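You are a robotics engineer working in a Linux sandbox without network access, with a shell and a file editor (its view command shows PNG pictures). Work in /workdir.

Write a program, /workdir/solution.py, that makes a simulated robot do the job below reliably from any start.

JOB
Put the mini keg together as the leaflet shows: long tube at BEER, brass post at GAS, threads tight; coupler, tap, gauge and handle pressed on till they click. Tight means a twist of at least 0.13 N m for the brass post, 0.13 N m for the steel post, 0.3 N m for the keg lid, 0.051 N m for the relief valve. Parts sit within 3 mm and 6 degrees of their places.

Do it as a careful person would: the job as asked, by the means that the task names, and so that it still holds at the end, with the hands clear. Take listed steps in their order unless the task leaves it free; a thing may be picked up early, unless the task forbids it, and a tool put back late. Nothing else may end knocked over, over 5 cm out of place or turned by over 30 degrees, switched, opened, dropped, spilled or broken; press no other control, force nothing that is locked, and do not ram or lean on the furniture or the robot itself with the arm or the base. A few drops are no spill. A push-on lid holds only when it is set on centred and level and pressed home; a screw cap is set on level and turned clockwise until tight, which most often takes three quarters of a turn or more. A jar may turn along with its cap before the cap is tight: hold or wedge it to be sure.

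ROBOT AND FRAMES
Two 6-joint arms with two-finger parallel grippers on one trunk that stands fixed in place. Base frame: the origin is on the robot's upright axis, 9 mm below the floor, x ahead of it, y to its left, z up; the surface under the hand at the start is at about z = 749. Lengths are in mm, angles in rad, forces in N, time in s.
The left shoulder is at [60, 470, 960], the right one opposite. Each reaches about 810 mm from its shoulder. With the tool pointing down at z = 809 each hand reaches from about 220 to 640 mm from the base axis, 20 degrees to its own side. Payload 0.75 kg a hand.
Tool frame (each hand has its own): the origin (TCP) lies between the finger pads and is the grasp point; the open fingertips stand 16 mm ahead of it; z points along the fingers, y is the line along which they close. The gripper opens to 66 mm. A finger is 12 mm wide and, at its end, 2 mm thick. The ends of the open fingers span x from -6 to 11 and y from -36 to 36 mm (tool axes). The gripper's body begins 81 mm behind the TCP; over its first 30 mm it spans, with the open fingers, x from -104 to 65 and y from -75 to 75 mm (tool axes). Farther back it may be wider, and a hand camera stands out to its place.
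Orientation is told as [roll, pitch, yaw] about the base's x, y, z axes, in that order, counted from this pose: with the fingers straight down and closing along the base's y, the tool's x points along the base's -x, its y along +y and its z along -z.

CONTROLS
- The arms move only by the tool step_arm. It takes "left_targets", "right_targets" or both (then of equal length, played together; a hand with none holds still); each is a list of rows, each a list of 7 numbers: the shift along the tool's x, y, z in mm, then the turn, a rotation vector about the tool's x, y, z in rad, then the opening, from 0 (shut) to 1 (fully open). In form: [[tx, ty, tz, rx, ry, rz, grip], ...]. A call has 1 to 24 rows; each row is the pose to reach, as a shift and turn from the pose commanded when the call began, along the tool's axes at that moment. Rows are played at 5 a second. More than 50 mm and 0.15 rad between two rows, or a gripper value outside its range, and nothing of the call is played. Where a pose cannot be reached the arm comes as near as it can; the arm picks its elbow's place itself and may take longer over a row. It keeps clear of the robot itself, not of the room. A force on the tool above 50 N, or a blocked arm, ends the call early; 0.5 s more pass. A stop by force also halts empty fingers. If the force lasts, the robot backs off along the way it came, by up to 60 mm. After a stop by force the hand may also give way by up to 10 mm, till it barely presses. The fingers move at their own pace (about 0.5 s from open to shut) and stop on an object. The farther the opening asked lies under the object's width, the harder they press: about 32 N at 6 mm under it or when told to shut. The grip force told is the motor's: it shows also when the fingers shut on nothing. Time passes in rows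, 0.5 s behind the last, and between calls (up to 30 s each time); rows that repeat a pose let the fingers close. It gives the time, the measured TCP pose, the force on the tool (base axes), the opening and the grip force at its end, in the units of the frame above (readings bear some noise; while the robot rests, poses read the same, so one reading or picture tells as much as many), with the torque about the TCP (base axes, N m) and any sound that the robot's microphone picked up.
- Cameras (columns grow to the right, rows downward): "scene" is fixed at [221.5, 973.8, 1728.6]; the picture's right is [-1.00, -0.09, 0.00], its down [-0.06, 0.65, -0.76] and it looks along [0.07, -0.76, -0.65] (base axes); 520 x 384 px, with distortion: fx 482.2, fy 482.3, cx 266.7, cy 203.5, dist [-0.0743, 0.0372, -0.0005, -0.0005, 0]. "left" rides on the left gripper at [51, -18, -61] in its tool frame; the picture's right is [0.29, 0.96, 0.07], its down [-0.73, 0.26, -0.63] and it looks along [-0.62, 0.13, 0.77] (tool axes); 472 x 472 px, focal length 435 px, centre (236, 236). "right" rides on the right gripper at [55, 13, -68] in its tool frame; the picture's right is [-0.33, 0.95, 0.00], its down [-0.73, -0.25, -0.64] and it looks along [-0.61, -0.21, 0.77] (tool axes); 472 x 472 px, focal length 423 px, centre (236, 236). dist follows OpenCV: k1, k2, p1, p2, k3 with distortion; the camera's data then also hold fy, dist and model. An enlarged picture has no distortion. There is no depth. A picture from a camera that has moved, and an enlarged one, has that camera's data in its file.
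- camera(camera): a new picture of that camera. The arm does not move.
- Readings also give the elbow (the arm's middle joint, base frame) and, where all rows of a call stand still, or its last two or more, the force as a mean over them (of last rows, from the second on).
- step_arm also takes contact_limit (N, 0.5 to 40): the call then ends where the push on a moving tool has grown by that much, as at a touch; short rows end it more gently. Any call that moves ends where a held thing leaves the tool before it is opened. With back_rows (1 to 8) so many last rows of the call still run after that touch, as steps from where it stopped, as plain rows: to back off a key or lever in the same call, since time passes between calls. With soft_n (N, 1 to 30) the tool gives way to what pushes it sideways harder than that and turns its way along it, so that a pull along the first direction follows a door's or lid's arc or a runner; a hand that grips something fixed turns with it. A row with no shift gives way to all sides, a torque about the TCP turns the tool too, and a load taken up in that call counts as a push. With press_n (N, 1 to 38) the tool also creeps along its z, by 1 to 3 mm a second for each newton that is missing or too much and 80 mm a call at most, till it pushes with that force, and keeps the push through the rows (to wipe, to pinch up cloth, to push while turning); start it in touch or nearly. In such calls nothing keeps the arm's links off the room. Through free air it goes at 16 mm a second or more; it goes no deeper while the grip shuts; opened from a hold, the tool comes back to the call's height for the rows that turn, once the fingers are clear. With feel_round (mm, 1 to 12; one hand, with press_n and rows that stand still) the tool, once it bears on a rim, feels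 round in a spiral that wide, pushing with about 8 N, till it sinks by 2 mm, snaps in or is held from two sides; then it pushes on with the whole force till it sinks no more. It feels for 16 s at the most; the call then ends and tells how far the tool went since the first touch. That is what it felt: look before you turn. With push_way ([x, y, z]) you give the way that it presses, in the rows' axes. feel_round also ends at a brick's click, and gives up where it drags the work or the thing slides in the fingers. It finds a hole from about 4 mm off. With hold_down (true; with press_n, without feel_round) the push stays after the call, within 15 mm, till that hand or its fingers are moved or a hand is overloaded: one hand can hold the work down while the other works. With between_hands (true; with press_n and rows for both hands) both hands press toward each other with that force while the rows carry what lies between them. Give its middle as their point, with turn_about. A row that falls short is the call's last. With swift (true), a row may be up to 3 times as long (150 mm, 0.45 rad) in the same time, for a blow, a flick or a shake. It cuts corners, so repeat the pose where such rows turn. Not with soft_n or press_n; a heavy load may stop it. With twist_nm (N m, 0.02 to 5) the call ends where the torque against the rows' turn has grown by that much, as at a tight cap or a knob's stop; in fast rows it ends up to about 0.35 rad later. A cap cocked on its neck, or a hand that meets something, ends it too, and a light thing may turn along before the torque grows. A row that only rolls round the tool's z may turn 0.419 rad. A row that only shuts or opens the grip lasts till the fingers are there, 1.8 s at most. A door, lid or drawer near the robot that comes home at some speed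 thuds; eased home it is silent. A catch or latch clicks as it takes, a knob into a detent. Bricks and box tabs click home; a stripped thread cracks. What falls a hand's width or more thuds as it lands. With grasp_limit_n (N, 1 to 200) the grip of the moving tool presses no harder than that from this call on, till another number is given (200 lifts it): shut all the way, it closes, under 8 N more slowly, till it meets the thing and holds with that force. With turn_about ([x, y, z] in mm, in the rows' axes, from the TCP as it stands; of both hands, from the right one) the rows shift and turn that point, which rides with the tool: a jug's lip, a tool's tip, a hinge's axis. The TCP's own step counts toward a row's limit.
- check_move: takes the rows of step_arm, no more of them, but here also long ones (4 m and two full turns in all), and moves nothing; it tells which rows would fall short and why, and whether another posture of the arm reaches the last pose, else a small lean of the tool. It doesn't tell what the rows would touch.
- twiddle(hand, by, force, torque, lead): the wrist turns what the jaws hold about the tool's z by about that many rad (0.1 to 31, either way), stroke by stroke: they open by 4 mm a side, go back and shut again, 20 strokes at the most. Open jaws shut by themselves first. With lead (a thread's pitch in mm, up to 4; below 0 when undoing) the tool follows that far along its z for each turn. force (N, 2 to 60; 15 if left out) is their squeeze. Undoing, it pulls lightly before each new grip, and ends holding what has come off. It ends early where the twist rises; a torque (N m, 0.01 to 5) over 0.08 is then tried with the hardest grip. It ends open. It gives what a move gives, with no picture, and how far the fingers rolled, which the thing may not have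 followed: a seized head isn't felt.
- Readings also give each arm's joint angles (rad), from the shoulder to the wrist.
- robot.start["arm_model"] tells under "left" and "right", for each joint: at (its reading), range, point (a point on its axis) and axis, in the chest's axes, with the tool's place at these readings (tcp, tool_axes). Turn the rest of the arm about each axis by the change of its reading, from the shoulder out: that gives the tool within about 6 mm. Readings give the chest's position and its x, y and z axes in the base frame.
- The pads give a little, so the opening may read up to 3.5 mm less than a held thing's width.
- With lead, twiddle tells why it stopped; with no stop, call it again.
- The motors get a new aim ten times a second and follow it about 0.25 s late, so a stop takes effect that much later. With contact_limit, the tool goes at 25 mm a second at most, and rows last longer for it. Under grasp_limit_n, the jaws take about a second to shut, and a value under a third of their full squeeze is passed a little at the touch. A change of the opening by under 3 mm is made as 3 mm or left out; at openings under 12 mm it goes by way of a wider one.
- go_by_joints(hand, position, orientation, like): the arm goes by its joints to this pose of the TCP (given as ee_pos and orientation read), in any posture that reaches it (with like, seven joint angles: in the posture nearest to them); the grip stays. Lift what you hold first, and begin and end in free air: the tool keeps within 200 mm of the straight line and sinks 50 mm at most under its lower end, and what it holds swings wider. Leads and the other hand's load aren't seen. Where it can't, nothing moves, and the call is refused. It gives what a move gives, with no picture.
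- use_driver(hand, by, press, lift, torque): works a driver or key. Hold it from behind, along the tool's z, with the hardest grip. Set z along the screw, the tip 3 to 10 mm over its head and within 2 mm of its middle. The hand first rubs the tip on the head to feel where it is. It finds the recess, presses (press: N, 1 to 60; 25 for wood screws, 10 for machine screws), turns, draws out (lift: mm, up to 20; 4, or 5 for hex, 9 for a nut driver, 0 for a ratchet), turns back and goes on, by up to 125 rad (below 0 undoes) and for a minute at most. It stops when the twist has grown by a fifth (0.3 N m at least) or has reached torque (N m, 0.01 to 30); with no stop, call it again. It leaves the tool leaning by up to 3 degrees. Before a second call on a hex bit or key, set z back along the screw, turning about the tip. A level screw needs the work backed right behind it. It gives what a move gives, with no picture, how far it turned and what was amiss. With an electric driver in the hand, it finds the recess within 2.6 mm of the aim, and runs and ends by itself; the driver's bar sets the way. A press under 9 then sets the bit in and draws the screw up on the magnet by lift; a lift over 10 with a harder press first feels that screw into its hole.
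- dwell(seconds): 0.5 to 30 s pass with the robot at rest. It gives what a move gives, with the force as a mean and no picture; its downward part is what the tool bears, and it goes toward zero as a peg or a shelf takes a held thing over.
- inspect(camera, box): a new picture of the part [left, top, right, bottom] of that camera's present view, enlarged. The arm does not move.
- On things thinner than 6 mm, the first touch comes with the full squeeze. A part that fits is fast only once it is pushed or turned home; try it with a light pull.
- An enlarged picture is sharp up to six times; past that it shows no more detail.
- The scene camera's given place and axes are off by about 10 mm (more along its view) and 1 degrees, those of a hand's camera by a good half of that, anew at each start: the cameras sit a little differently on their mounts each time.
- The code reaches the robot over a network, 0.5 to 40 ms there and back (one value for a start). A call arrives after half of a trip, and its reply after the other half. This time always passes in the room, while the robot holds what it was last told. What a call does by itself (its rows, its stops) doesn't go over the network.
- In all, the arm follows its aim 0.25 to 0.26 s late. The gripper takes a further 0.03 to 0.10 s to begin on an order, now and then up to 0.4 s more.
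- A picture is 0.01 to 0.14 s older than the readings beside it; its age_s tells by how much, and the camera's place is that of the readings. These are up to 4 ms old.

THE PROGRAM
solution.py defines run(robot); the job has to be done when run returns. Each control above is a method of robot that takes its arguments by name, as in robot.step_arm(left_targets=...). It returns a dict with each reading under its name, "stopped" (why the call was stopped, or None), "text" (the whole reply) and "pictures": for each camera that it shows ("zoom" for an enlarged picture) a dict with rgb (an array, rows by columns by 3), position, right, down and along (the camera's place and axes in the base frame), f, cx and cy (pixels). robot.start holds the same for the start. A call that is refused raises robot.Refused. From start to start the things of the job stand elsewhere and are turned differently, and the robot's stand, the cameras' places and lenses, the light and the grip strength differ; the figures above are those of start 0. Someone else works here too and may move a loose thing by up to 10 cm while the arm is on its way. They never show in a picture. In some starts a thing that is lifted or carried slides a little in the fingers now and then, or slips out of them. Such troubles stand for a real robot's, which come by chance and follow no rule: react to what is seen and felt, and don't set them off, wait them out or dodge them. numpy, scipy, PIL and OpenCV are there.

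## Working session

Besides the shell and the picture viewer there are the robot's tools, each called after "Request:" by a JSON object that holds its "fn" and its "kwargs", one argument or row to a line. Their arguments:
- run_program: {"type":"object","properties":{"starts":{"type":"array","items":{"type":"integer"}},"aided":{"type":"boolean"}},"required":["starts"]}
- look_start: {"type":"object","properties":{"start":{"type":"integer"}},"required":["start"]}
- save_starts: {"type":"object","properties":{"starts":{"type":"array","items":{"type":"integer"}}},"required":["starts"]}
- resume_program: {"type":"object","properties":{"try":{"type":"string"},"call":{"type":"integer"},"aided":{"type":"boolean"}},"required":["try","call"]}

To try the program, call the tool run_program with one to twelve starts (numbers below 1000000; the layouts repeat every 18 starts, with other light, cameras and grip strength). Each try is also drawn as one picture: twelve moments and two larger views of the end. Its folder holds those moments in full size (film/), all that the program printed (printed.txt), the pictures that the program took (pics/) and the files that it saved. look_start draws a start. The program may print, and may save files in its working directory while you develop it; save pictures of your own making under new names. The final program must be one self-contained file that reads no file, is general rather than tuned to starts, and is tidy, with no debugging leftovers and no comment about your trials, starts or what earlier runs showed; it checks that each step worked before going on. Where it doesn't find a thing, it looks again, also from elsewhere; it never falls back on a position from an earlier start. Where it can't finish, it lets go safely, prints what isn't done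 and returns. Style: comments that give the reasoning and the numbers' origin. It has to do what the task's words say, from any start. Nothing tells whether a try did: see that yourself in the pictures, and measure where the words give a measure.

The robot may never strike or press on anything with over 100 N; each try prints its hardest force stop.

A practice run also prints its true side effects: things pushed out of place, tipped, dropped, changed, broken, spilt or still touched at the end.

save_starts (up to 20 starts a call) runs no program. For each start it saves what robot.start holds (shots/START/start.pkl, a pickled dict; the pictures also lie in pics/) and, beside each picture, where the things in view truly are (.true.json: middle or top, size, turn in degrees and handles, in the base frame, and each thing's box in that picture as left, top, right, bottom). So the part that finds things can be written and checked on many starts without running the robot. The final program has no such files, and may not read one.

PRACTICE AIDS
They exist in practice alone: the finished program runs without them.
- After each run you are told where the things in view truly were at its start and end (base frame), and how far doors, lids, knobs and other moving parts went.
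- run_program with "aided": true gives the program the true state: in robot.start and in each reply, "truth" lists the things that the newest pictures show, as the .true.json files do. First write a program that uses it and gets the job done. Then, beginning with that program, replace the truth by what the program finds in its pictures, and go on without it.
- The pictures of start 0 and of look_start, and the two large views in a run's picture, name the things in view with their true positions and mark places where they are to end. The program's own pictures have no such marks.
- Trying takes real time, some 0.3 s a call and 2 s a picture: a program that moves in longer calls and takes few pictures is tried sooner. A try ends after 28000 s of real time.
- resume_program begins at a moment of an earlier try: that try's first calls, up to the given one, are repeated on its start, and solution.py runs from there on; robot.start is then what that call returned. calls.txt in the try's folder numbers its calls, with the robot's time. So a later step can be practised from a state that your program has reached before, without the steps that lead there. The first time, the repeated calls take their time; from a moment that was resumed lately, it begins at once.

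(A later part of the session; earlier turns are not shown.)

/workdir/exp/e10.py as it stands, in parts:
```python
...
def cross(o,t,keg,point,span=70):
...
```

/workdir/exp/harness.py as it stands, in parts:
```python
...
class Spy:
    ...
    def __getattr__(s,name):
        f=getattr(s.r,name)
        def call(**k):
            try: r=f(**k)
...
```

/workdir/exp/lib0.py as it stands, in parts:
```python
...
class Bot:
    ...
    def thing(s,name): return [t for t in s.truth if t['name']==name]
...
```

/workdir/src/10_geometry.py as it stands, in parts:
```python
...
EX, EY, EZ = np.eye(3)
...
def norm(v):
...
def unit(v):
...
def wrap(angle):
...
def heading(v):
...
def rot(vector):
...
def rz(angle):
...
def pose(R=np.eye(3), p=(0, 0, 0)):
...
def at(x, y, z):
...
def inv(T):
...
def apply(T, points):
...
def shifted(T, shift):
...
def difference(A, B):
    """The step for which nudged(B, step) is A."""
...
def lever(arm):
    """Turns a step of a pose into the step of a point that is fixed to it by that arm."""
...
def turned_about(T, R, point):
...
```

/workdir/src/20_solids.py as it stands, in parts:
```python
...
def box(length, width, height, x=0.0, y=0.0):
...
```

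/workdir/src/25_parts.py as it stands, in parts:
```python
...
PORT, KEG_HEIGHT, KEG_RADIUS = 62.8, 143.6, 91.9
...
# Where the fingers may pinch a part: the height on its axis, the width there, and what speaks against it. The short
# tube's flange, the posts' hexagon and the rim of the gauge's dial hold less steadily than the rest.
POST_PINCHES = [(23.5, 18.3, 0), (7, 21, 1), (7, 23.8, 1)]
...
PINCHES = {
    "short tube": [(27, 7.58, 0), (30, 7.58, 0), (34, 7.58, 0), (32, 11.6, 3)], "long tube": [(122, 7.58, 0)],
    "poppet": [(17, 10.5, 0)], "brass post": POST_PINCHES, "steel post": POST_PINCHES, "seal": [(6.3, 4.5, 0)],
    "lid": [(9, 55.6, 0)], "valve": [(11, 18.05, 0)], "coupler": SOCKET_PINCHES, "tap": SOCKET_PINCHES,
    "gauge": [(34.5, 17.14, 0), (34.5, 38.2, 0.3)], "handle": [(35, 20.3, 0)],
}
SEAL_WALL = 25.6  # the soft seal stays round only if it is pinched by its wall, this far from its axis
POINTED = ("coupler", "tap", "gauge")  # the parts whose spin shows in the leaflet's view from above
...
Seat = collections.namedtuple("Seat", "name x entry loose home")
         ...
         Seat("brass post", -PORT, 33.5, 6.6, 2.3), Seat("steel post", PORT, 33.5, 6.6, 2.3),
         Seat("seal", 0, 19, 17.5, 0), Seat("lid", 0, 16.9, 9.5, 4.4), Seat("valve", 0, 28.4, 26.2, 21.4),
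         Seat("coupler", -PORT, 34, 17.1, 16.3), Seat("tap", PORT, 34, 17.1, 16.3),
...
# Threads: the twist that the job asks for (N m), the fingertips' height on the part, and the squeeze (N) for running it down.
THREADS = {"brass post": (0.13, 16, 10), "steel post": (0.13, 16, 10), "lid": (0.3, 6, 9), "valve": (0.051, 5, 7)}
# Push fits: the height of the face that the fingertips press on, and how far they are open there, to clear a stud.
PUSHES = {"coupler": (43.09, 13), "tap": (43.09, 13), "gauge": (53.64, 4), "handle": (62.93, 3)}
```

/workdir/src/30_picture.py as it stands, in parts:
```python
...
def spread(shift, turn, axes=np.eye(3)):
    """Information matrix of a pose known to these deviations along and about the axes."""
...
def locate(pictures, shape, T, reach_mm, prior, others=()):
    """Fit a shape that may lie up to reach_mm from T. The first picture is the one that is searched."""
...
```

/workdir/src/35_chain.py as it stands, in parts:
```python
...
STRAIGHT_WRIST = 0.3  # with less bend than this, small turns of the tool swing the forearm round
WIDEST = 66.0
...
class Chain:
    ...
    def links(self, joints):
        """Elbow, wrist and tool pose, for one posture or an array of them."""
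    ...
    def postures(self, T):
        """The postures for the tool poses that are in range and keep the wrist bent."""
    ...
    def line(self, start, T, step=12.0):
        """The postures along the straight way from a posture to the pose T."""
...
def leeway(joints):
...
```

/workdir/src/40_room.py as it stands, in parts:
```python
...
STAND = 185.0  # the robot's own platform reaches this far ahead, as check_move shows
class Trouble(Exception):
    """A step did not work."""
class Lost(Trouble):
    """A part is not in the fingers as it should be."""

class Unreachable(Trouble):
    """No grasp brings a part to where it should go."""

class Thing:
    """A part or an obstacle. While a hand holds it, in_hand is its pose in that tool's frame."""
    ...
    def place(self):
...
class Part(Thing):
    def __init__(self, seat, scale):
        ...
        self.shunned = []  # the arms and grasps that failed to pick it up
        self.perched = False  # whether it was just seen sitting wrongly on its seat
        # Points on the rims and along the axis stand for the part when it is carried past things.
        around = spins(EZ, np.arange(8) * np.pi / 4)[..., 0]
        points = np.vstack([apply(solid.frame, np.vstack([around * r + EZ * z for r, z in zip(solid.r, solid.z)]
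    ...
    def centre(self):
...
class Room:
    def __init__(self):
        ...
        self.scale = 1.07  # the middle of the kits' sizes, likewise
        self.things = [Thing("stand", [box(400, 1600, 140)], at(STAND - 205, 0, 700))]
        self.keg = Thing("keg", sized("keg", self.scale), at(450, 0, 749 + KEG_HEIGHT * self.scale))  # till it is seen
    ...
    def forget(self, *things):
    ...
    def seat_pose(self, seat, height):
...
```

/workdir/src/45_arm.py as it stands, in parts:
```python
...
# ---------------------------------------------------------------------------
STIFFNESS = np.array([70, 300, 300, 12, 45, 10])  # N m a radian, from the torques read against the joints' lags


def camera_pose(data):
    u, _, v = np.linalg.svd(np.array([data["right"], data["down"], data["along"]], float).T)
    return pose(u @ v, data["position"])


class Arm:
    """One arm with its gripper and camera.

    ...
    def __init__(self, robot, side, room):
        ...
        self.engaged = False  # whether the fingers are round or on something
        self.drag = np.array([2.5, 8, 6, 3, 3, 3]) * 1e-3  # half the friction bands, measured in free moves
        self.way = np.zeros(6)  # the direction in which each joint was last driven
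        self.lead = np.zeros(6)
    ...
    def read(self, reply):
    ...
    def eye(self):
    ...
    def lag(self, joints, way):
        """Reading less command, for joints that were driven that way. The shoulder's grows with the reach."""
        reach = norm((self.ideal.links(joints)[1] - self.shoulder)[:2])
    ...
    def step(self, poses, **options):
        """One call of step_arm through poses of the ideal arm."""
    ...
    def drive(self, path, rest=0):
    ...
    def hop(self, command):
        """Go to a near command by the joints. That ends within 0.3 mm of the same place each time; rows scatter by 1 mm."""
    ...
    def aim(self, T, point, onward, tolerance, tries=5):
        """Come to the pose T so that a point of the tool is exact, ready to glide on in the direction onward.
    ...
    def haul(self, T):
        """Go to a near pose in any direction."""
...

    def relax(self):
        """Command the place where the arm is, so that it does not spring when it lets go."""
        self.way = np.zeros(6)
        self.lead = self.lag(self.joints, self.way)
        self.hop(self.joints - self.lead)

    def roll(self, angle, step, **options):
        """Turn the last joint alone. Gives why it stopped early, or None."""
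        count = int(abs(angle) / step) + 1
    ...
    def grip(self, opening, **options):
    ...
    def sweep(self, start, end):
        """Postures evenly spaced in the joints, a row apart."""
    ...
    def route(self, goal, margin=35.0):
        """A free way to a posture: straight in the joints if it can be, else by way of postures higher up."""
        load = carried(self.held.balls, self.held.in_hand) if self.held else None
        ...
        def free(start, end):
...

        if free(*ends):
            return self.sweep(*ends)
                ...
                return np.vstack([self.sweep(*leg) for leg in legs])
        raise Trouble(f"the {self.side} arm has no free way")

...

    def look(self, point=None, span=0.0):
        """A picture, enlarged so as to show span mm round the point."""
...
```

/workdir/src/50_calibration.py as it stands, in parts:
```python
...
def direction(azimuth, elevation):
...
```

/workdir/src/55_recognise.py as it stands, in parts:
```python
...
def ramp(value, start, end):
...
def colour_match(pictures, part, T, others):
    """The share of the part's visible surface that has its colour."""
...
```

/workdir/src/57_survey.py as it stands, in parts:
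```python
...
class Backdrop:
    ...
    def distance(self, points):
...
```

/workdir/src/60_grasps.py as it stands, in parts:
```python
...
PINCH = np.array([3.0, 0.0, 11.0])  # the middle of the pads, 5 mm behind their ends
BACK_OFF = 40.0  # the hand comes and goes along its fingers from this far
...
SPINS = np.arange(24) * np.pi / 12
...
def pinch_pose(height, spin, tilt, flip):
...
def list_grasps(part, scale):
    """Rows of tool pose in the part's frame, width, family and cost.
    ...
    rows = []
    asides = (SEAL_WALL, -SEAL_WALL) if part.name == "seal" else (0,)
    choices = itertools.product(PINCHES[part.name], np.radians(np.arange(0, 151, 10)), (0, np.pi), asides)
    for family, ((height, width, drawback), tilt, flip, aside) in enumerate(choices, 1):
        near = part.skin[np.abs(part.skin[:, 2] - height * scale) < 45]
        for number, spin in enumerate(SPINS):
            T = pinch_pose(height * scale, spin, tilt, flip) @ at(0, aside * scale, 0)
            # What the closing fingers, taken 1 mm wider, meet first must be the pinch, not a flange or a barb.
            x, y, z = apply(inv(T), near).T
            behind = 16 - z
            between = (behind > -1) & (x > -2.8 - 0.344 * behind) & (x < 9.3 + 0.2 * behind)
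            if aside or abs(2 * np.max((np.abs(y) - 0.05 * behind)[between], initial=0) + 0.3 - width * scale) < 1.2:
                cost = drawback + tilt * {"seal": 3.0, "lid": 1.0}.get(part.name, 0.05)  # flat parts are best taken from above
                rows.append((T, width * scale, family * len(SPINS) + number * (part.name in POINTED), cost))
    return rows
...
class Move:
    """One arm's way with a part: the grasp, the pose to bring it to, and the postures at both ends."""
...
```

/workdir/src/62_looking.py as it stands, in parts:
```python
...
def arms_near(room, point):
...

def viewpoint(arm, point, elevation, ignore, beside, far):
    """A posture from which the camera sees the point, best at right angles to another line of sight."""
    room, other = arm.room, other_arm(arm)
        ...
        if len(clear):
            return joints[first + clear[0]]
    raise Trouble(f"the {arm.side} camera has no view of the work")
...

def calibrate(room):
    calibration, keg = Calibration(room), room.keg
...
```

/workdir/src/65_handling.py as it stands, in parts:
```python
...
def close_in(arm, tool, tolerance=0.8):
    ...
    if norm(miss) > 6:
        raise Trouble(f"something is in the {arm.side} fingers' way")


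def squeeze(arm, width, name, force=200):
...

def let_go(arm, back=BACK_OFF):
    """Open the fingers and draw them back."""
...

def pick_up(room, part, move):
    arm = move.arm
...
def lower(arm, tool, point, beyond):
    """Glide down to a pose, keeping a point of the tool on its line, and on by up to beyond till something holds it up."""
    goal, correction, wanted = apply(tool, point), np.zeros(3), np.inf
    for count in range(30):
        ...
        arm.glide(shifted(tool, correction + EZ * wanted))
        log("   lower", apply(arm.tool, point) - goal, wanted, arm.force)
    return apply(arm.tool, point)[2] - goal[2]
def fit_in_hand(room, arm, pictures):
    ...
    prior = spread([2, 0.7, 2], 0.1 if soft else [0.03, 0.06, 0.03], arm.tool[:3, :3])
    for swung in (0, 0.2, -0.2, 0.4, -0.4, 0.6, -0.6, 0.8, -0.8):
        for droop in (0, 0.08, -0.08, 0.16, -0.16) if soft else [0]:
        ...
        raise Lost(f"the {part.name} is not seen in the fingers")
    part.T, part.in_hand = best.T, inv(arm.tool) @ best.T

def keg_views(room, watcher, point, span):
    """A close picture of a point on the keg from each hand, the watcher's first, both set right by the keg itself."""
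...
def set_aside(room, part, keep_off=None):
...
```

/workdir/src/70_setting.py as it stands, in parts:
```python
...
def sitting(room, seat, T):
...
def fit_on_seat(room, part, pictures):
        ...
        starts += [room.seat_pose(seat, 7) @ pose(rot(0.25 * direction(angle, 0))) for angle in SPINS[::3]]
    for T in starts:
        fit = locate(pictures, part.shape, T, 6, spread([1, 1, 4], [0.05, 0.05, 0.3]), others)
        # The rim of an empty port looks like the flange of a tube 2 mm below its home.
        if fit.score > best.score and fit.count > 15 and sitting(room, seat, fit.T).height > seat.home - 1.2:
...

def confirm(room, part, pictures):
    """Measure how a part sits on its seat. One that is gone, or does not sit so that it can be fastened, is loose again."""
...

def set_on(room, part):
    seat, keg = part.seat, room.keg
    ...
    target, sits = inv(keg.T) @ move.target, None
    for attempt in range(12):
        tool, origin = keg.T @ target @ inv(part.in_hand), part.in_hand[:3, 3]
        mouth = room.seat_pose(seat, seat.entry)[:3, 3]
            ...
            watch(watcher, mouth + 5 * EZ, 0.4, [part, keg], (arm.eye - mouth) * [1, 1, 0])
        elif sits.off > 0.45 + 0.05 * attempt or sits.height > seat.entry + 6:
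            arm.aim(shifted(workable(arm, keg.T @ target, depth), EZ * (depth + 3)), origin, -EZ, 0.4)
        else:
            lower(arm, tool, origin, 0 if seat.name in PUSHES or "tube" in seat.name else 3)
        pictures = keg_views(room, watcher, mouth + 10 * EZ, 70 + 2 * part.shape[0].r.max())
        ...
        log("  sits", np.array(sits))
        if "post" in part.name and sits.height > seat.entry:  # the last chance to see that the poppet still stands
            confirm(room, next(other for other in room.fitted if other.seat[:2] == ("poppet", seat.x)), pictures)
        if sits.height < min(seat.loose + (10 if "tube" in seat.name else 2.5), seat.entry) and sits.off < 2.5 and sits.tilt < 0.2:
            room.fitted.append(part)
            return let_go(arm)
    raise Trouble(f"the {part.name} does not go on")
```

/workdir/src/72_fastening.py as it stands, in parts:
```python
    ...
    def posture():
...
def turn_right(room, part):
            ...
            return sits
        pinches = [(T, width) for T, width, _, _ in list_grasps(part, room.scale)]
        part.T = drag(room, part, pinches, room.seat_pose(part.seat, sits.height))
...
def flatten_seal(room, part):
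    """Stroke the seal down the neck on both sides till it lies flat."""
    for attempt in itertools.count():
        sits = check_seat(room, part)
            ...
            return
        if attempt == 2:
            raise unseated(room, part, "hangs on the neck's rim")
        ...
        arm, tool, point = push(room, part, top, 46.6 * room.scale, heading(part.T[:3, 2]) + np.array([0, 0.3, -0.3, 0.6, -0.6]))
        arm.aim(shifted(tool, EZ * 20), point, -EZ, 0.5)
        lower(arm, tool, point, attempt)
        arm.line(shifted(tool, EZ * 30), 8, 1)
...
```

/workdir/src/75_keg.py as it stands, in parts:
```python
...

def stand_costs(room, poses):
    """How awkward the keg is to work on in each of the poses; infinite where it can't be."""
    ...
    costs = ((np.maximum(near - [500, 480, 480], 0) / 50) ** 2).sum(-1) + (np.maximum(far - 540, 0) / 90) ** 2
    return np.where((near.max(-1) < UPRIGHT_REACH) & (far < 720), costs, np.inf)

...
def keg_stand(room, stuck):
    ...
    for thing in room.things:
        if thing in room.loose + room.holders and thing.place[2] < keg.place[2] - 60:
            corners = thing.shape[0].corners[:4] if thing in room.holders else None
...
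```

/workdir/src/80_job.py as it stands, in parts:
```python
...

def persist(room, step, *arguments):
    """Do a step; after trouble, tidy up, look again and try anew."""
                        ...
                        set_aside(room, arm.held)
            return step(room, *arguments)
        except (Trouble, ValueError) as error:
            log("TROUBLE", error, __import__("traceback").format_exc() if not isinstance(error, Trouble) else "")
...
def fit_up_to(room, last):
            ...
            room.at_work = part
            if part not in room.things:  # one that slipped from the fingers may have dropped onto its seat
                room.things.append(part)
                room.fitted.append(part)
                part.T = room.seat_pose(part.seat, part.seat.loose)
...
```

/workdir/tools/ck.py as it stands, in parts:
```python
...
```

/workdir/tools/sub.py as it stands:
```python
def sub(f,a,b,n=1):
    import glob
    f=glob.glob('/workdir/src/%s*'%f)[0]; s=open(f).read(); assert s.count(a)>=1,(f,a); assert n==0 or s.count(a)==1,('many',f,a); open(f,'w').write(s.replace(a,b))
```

```bash
cd /workdir && python3 - <<'E'
exec(open('tools/sub.py').read())
import re
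def between(p,a,b,new):
    f=glob.glob('/workdir/src/%s*'%p)[0]; s=open(f).read(); i=s.index(a); j=s.index(b,i) if b else len(s); open(f,'w').write(s[:i]+new+s[j:])
import glob
open('tools/sub.py','a').write('''
import glob
def between(p,a,b,new):
    f=glob.glob('/workdir/src/%s*'%p)[0]; s=open(f).read(); i=s.index(a); j=s.index(b,i) if b else len(s); open(f,'w').write(s[:i]+new+s[j:])
''')
# lag model
sub('45','''against the joints' lags
''','''against the joints' lags
# How far the readings trail the commands, fitted to free moves: each joint's sag for a metre of lever that elbow, wrist
# and tool have about it, and its friction, which grows by a share of that sag.
SAG = np.array([(0, 0, 0), (25, 23, 17), (0, 11, 10), (0, 0, 41), (0, 0, 20), (0, 0, 0)]) * 1e-3
FRICTION, LOAD_FRICTION = np.array([2.6, 8.2, 6.5, 2.3, 3.2, 2.7]) * 1e-3, np.array([0, 0.5, 0.15, 0.1, 0.5, 0])
''')
sub('45','''        self.drag = np.array([2.5, 8, 6, 3, 3, 3]) * 1e-3  # half the friction bands, measured in free moves
''','''        self.balked = False  # whether its last journey was cut short
''')
between('45','''        """Reading less command''','''    def call(''','''        """Reading less command, for joints that were driven that way."""
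        elbow, wrist, T = self.ideal.links(joints + 1e-3 * np.eye(7, 6))
        heights = np.c_[elbow[:, 2], wrist[:, 2], T[:, 2, 3]]
        sag = ((heights[6] - heights[:6]) * SAG).sum(1)
        return sag - way * (FRICTION + LOAD_FRICTION * np.abs(sag))

''')
between('45','''    def relax(''','''    def roll(''','''    def relax(self):
        """Command the place where the arm is, so that it neither creeps on nor springs when it lets go."""
        self.way = np.zeros(6)
        self.lead = self.lag(self.joints, self.way)
        with contextlib.suppress(Trouble):  # a stop relaxes it just as well
            self.hop(self.joints - self.lead)

''')
sub('45','''        """A free way to a posture: straight''','''        """The legs of a free way to a posture: straight''')
between('45','''        if free(*ends):''','''    def look(''','''        chance = self.room.chance
        for attempt in np.roll(np.arange(300), -60 * self.balked):
            vias = ends + chance.normal(0, 0.004 * attempt ** 0.8, (2, 6)) * [1, 1, 1, 2, 2, 2]
            vias[:, 1] -= chance.uniform(0.5, 1) * min(0.07 + 0.03 * attempt, 0.8) / (1 + 3 * (attempt % 3 == 0))  # this lifts the hand
            way = legs([ends[0], *vias, goal] if attempt else ends)
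            sound = leeway(vias).min() > 0 and np.abs(vias[:, 4]).min() > STRAIGHT_WRIST
            if (sound or not attempt) and all(free(*leg) for leg in way):
                return way
        raise Trouble(f"the {self.side} arm has no free way")

    def travel(self, goal, rest=2):
        way, path, self.balked = self.route(goal), [], True
        for start, end in way:
            if start[4] * end[4] < 0:
                self.drive(path)
                self.hop(self.command + end - start)
                path = []
            else:
                path += list(self.sweep(start, end))
        self.drive(path, rest)
        self.balked = False

''')
sub('45','''class Arm:
''','''def legs(postures):
    """The stretches between postures. A straight wrist can't tell its two rolls apart, so it passes that alone."""
    points = [postures[0]]
    for start, end in zip(postures, postures[1:]):
        if start[4] * end[4] < 0:
            straight = start + (end - start) * start[4] / (start[4] - end[4])
            points += [straight + np.eye(6)[4] * np.sign(joints[4]) * STRAIGHT_WRIST for joints in (start, end)]
        points.append(end)
    return list(zip(points, points[1:]))


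class Arm:
''')
sub('45','raise Trouble(f"the {self.side} arm has no free way")','raise NoWay(f"the {self.side} arm has no free way")')
sub('40','''class Unreachable(Trouble):
''','''class NoWay(Trouble):
    """An arm finds no free way to a posture."""


class Unreachable(Trouble):
''')
sub('40','''at(STAND - 205, 0, 700))]''','''at(STAND - 205, 0, 700)),
                       Thing("mast", [box(400, 600, 1200)], at(-250, 0, 700))]''')
sub('40','''        self.perched = False  # whether it was just seen sitting wrongly on its seat
''','''        self.perched = False  # whether it was just seen sitting wrongly on its seat
        self.cramped = False  # whether the hands lacked the room to get at it
''')
# viewpoints
sub('62','''def viewpoint(arm, point, elevation, ignore, beside, far):
    """A posture from which''','''def viewpoints(arm, point, elevation, ignore, beside, far):
    """Postures from which''')
between('62','''            return joints[first + clear[0]]''','''def calibrate''','''            yield joints[first + clear[0]]


def watch(arm, point, elevation, ignore, beside=None, far=170.0):
    arm.opening = WIDEST
    for joints in itertools.islice(viewpoints(arm, point, elevation, ignore, beside, far), 6):
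        with contextlib.suppress(NoWay):
            return arm.travel(joints)
    raise Trouble(f"the {arm.side} camera has no view of the work")


''')
# handling
sub('65','''        raise Trouble(f"something is in the {arm.side} fingers' way")
''','''        raise Trouble(f"something is in the {arm.side} fingers' way")
    arm.relax()
''')
between('65','''def let_go(''','''def pick_up''','''def let_go(arm, back=BACK_OFF, room_to_open=12.0):
    """Open the fingers and draw them back."""
    width, holding = arm.width, arm.held is not None
    arm.relax()
    if holding:
        arm.held.in_hand = arm.held = None
        for play in (-2, 2.5):  # ease off, then let it settle between the fingers: a quick release flicks a light part
            if width + play > arm.opening:
                arm.grip(width + play)
    if (holding or arm.opening < width - 2) and room_to_open:
        arm.grip(min(width + room_to_open, WIDEST))
    arm.engaged = False
    arm.line(arm.tool @ at(0, 0, -back), 8, 1)


''')
between('65','''    goal, correction, wanted = apply(tool, point)''','''        log("   lower"''','''    goal, correction, wanted, forces = apply(tool, point), np.zeros(3), np.inf, [arm.force[2]]
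    for count in range(30):
        miss = apply(arm.tool, point) - goal
        # Sticking joints alone can hold the arm back by several mm, but they don't read as an upward force.
        behind, push = miss[2] - wanted, arm.force[2] - np.median(forces)
        if miss[2] < 0.5 - beyond or behind > (0.5 if push > 4.5 else 3 if push > 2 else 5 if miss[2] < 1.5 else 10):
            break
        forces.append(arm.force[2])
        if count and norm(miss[:2]) > 0.5:
            correction = np.clip(correction - 0.7 * miss * [1, 1, 0], -2, 2)
        wanted = min(wanted, miss[2]) - np.clip(min(miss[2], wanted), 2, 2 if behind > 2.5 else 5 if count < 5 else 20)
        arm.haul(shifted(tool, correction + EZ * wanted))
''')
between('65','''    for swung in (0, 0.2''','''    part.T, part.in_hand = best.T''','''    for reach, swung in [(3, 0)] + [(3 if soft else 10, swung) for swung in (0, 0.2, -0.2, 0.4, -0.4, 0.6, -0.6, 0.8, -0.8)]:
        for droop in (0, 0.08, -0.08, 0.16, -0.16, 0.24, -0.24) if soft else [0]:
            T = turned_about(part.T, rot(arm.tool[:3, :2] @ [droop, swung]), pinch)
            pivot = lever(pinch - T[:3, 3])
            fit = locate(pictures, part.shape, T, reach, pivot.T @ prior @ pivot, others)
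            fit.score *= ramp(colour_match(pictures, part, fit.T, others), -0.1, 0.5)
            if fit.score > best.score + 0.03:
                best = fit
        if best.score > (0.4 if soft else 0.5):
            break
    log("  in hand", best.score, best.count, colour_match(pictures, part, best.T, others), difference(best.T, part.T), apply(inv(room.keg.T), best.T[:3, 3]) / room.scale)
    if best.score < 0.2:
        raise Lost(f"the {part.name} is not seen in the fingers")
''')
# grasps
between('60','''    asides = (SEAL_WALL''','''            # What the closing''','''    asides = (SEAL_WALL, -SEAL_WALL) if part.name == "seal" else (0,)
    choices = itertools.product(PINCHES[part.name], np.radians(np.arange(0, 151, 10)), (0, np.pi), asides, (False, True))
    for family, ((height, width, drawback), tilt, flip, aside, shallow) in enumerate(choices, 1):
        if shallow and (tilt < 0.5 or part.name in ("seal", "lid")):
            continue
        # Where the table is in the way, the pads' leading corner passes the part's axis by only 2 to 3.4 mm.
        short = shallow * (5 * (np.sin(tilt) + abs(np.cos(tilt))) - np.clip(width * scale / 2 - 1.8, 2, 3.4))
        near = part.skin[np.abs(part.skin[:, 2] - height * scale) < 45]
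        for number, spin in enumerate(SPINS):
            T = shifted(pinch_pose(height * scale, spin, tilt, flip) @ at(0, aside * scale, 0), -short * direction(spin, 0))
''')
sub('60','''                cost = drawback + tilt * {"seal": 3.0, "lid": 1.0}.get(part.name, 0.05)  # flat parts are best taken from above
''','''                cost = tilt * {"seal": 3.0, "lid": 1.0}.get(part.name, 0.05)  # flat parts are best taken from above
                cost += drawback + 1.5 * shallow
''')
sub('25','''(34.5, 38.2, 0.3)]''','''(34.5, 38.2, 0.3), (7.5, 16.4, 1)]''')
sub('25','''the posts' hexagon and the rim of the gauge's dial hold''','''the posts' hexagon and the gauge's rim and stem hold''')
sub('25','Seat("seal", 0, 19, 17.5, 0)','Seat("seal", 0, 21, 15.5, 0)')
# setting
sub('70','''        fit = locate(pictures, part.shape, T, 6, spread([1, 1, 4], [0.05, 0.05, 0.3]), others)
''','''        pivot = lever(T[:3, 2] * part.length * ("tube" in part.name))  # of a tube, only the top shows
        fit = locate(pictures, part.shape, T, 6, pivot.T @ spread([1, 1, 4], [lean, lean, 0.3]) @ pivot, others)
''')
sub('70','''    for T in starts:
''','''    lean = 0.01 if "tube" in part.name else 0.05
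    for T in starts:
''')
between('70','''def confirm(''','''def set_on''','''def seated(room, part, fit):
    """Whether the fit shows the part sitting so that it can be fastened."""
    sits = sitting(room, part.seat, fit.T)
    centred = sits.off < 7 if part.name == "seal" else sits.off < 3 and sits.tilt < 0.12
    return fit.score > 0.28 and sits.height < part.seat.loose + 2.5 and centred


def check_seat(room, part):
    """Measure how a fitted part sits, from above with the nearer arm and from the side with the other.

    One that is gone or sits wrongly, also at a second look from elsewhere, is loose again.
    """
    middle = room.seat_pose(part.seat, max(part.seat.home + part.middle[2] / room.scale, 13))[:3, 3]
    near, far = arms_near(room, middle)
    beside, fits = None, []
    for _ in range(2):
        for arm in sorted(room.arms, key=lambda arm: norm(arm.eye - middle)):
            watch(arm, middle, 0.9 if arm is near else 0.4, [room.keg, part], beside)
            beside = (arm.eye - middle) * [1, 1, 0]
        fits.append(fit_on_seat(room, part, keg_views(room, far, middle, 110)))
        if seated(room, part, fits[-1]):
            part.T = fits[-1].T
            return sitting(room, part.seat, part.T)
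        beside = rz(0.8) @ beside
    best = max(fits, key=lambda fit: fit.score)
    part.T = best.T
    if best.score < 0.28:
        room.forget(part)
    raise unseated(room, part, "does not sit on its seat")


def check_poppet(room, post, pictures):
    """The last chance to see that the poppet still stands, before the post covers it."""
    poppet = next(part for part in room.fitted if part.seat[:2] == ("poppet", post.seat.x))
    if not seated(room, poppet, fit_on_seat(room, poppet, pictures)):
        room.forget(poppet)
        raise unseated(room, poppet, "is not seen on its tube")


def hook_seal(arm):
    """With its far side round the neck, draw the pinched side out past the rim and down beside it."""
    out = shifted(arm.tool, 5.5 * unit((apply(arm.tool, PINCH) - arm.held.place) * [1, 1, 0]))
    arm.haul(out)
    log("  hook", difference(arm.tool, out)[:3])
    lower(arm, shifted(out, -7 * EZ), PINCH, 0)


''')
between('70','''    for attempt in range(12):''','''        tool, origin =''','''    if part.name == "seal":  # the inner finger stops at the neck's rim, so the far side is dipped
        target = target @ pose(rot(0.12 * unit(np.cross(apply(move.grasp, PINCH), EZ))))
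    for attempt in range(14):
''')
sub('70','sits.off > 0.45 + 0.05 * attempt or','sits.off > (0.7 if "tube" in seat.name else 0.45) + 0.07 * attempt or')
sub('70','0 if seat.name in PUSHES or "tube" in seat.name else 3)','1 if seat.name in THREADS or seat.name == "poppet" else 0)')
between('70','''        if "post" in part.name and sits''','''        if sits.height < min(''','''        if "post" in part.name and sits.height > seat.entry:
            check_poppet(room, part, pictures)
''')
sub('70','''sits.tilt < 0.2:
            room.fitted.append(part)
            return let_go(arm)
''','''sits.tilt < 0.25:
            if part.name == "seal":
                hook_seal(arm)
            room.fitted.append(part)
            return let_go(arm, room_to_open=0 if part.name == "seal" else 12)
''')
# fastening
sub('72','''[(T, width) for T, width, _, _ in list_grasps(part, room.scale)]''','''[(T, width) for T, width, _, cost in list_grasps(part, room.scale) if cost < 0.2]''')
between('72','''        if attempt == 2:''','''        arm.aim(shifted(tool, EZ * 20)''','''        if attempt == 4:
            raise unseated(room, part, "hangs on the neck's rim")
        angle = angle + np.pi / 3 if attempt else heading(part.T[:3, 2])
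        top = room.seat_pose(part.seat, 5.5)[:3, 3]
        arm, tool, point = push(room, part, top, 47 * room.scale, angle + np.array([0, 0.3, -0.3, 0.6, -0.6]))
''')
sub('72','''    """Stroke the seal down the neck on both sides till it lies flat."""
''','''    """Stroke the seal down the neck on both sides till it lies flat: first where it is highest, then all round."""
    angle = 0
''')
sub('72','lower(arm, tool, point, attempt)','lower(arm, tool, point, 0)')
sub('25','''"brass post": (0.13, 16, 10), "steel post": (0.13, 16, 10)''','''"brass post": (0.13, 18, 10), "steel post": (0.13, 18, 10)''')
# keg
sub('75','''    return np.where((near.max''','''    for part in room.loose:
        if part.cramped and on_table(room, part):
            costs += (np.maximum(KEG_RADIUS * room.scale + 130 - norm(poses[..., :2, 3] - part.centre[:2]), 0) / 20) ** 2
    return np.where((near.max''')
sub('75','''def stand_costs''','''def on_table(room, thing):
    return thing in room.holders or thing in room.things and thing in room.loose and not thing.perched and (
        thing.centre[2] < room.keg.place[2] - 40)


def stand_costs''')
sub('75','if thing in room.loose + room.holders and thing.place[2] < keg.place[2] - 60:','if on_table(room, thing):')
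sub('80','''def persist(''','''def make_room(room, part):
    """Clear away the nearest neighbour of a part that no grasp gets at. The keg keeps off it from now on."""
    part.cramped = True
    near = [other for other in room.loose if other is not part and on_table(room, other) and other.distance(part.centre) < 150]
    for other in sorted(near, key=lambda other: other.distance(part.centre)):
        with contextlib.suppress(Unreachable):
            return set_aside(room, other, lambda spots: norm(spots - part.centre) - 160)


def persist(''')
sub('80','''            return step(room, *arguments)
''','''                if isinstance(trouble, Unreachable) and room.at_work:
                    make_room(room, room.at_work)
            return step(room, *arguments)
''')
sub('80','''            if part not in room.things:  # one that slipped from the fingers may have dropped onto its seat
                room.things.append(part)
''','''            over_seat = norm((part.place - room.seat_pose(part.seat, 0)[:3, 3])[:2]) < 12
            if over_seat and part in room.loose and part.in_hand is None and not part.perched:
                room.forget(part)
            if part not in room.things:  # one that slipped from the fingers may have dropped onto its seat
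                room.things.append(part)
''')
E
cat > /tmp/t.py <<'E'
exec(open('/workdir/tools/ck2.py').read())
def plan(room,p):
    seat=p.seat; turns = wrap(SPINS) if p.name in POINTED else [0]; t=time.time()
    try: Move(room,p,[(room.seat_pose(seat, seat.loose) @ pose(rz(turn)), 0.3 * abs(turn) + 0.5 * (abs(turn) > 0.1)) for turn in turns],(seat.entry - seat.loose) * room.scale+18,[])
    except Trouble as e: print('NONE',p.name,p.centre,p.T[2,2]); why(room,p)
    print('    t',round(time.time()-t))
for run,cp,n,i in (('038_start18','keg',309,0),('038_start21','p2',638,3),('038_start26','p2',695,3),('038_start27','keg',587,0),('038_start28','keg',413,0),('038_start25','p10',1352,11)):
    d,C,looks,F=load_run('38:'+run[9:]); n=min(k for k in looks if k>=n) if run=='038_start25' else max(k for k in looks if k<=n+1)
    room,P=at_call(run,cp,n); p=room.parts[i]
    if p.name=='poppet': p=max(room.parts[2:4],key=lambda q:abs(q.T[2,2]-1))
    plan(room,p)
E
python3 /tmp/t.py
```

```text
plan long tube left 5.97 True tilt 1.05 7.61 [ 261.108 -189.573  794.036] 1.0
    t 2
NONE poppet [364.013 240.608 754.32 ] 0.006325917815727588
left 513 [20.0, 30.0, 40.0, 50.0, 60.0, 70.0, 80.0, 90.0, 100.0, 110.0, 120.0, 130.0, 140.0, 150.0]
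    0.8 80.0 [ 0.  0. 19.] {'keg': -0.0, 'steel post': -1.0, 'table': 0.8}
    1.0 80.0 [-2. -1. 19.] {'steel post': -1.6, 'table': -0.4}
    0.8 80.0 [-2.  0. 19.] {'keg': 0.0, 'steel post': -2.1, 'table': 3.2}
  free 0
right 0 []
    t 3
NONE poppet [ 301.642 -112.124  884.042] 0.001959250622177948
left 324 [10.0, 20.0, 30.0, 40.0, 50.0, 60.0, 70.0, 80.0, 90.0, 100.0, 110.0, 120.0, 130.0, 140.0]
    2.7 130.0 [ 0.  0. 17.] {'keg': -3.0, 'short tube': 5.0, 'poppet': 0.1}
    2.3 130.0 [-3.  3. 17.] {'keg': -4.3, 'short tube': 7.5, 'poppet': -0.4}
    1.1 120.0 [ 0.  0. 17.] {'keg': -4.7, 'short tube': 1.9, 'poppet': 0.4}
  free 0
right 544 [60.0, 70.0, 80.0, 90.0, 100.0, 110.0, 120.0, 130.0, 140.0, 150.0]
    1.4 120.0 [-3. -1. 17.] {'keg': -0.4}
    0.9 110.0 [-3. -1. 17.] {'keg': -0.6}
    0.9 60.0 [-3. -2. 17.] {'keg': -0.6}
  free 0
    t 3
plan long tube left 5.33 True tilt 0.87 7.93 [ 372.507 -124.115  792.628] 1.0
    t 2
plan long tube left 2.41 True tilt 0.87 8.26 [330.519 -74.798 780.674] 1.0
    t 0
plan gauge right 3.75 True tilt 0.7 42.84 [389.423  55.115 962.783] 1.0
    t 1
```

```bash
cd /workdir && ls && wc -l src/*
```

```text
bank
exp
old
pics
runs
shots
solution.py
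src
start0
tools
    12 src/00_head.py
    92 src/10_geometry.py
   168 src/20_solids.py
   116 src/25_parts.py
   184 src/30_picture.py
   109 src/35_chain.py
   133 src/40_room.py
   321 src/45_arm.py
   113 src/50_calibration.py
   112 src/55_recognise.py
   138 src/57_survey.py
   182 src/60_grasps.py
   201 src/62_looking.py
   217 src/65_handling.py
   126 src/70_setting.py
   137 src/72_fastening.py
    77 src/75_keg.py
   111 src/80_job.py
  2549 total
```

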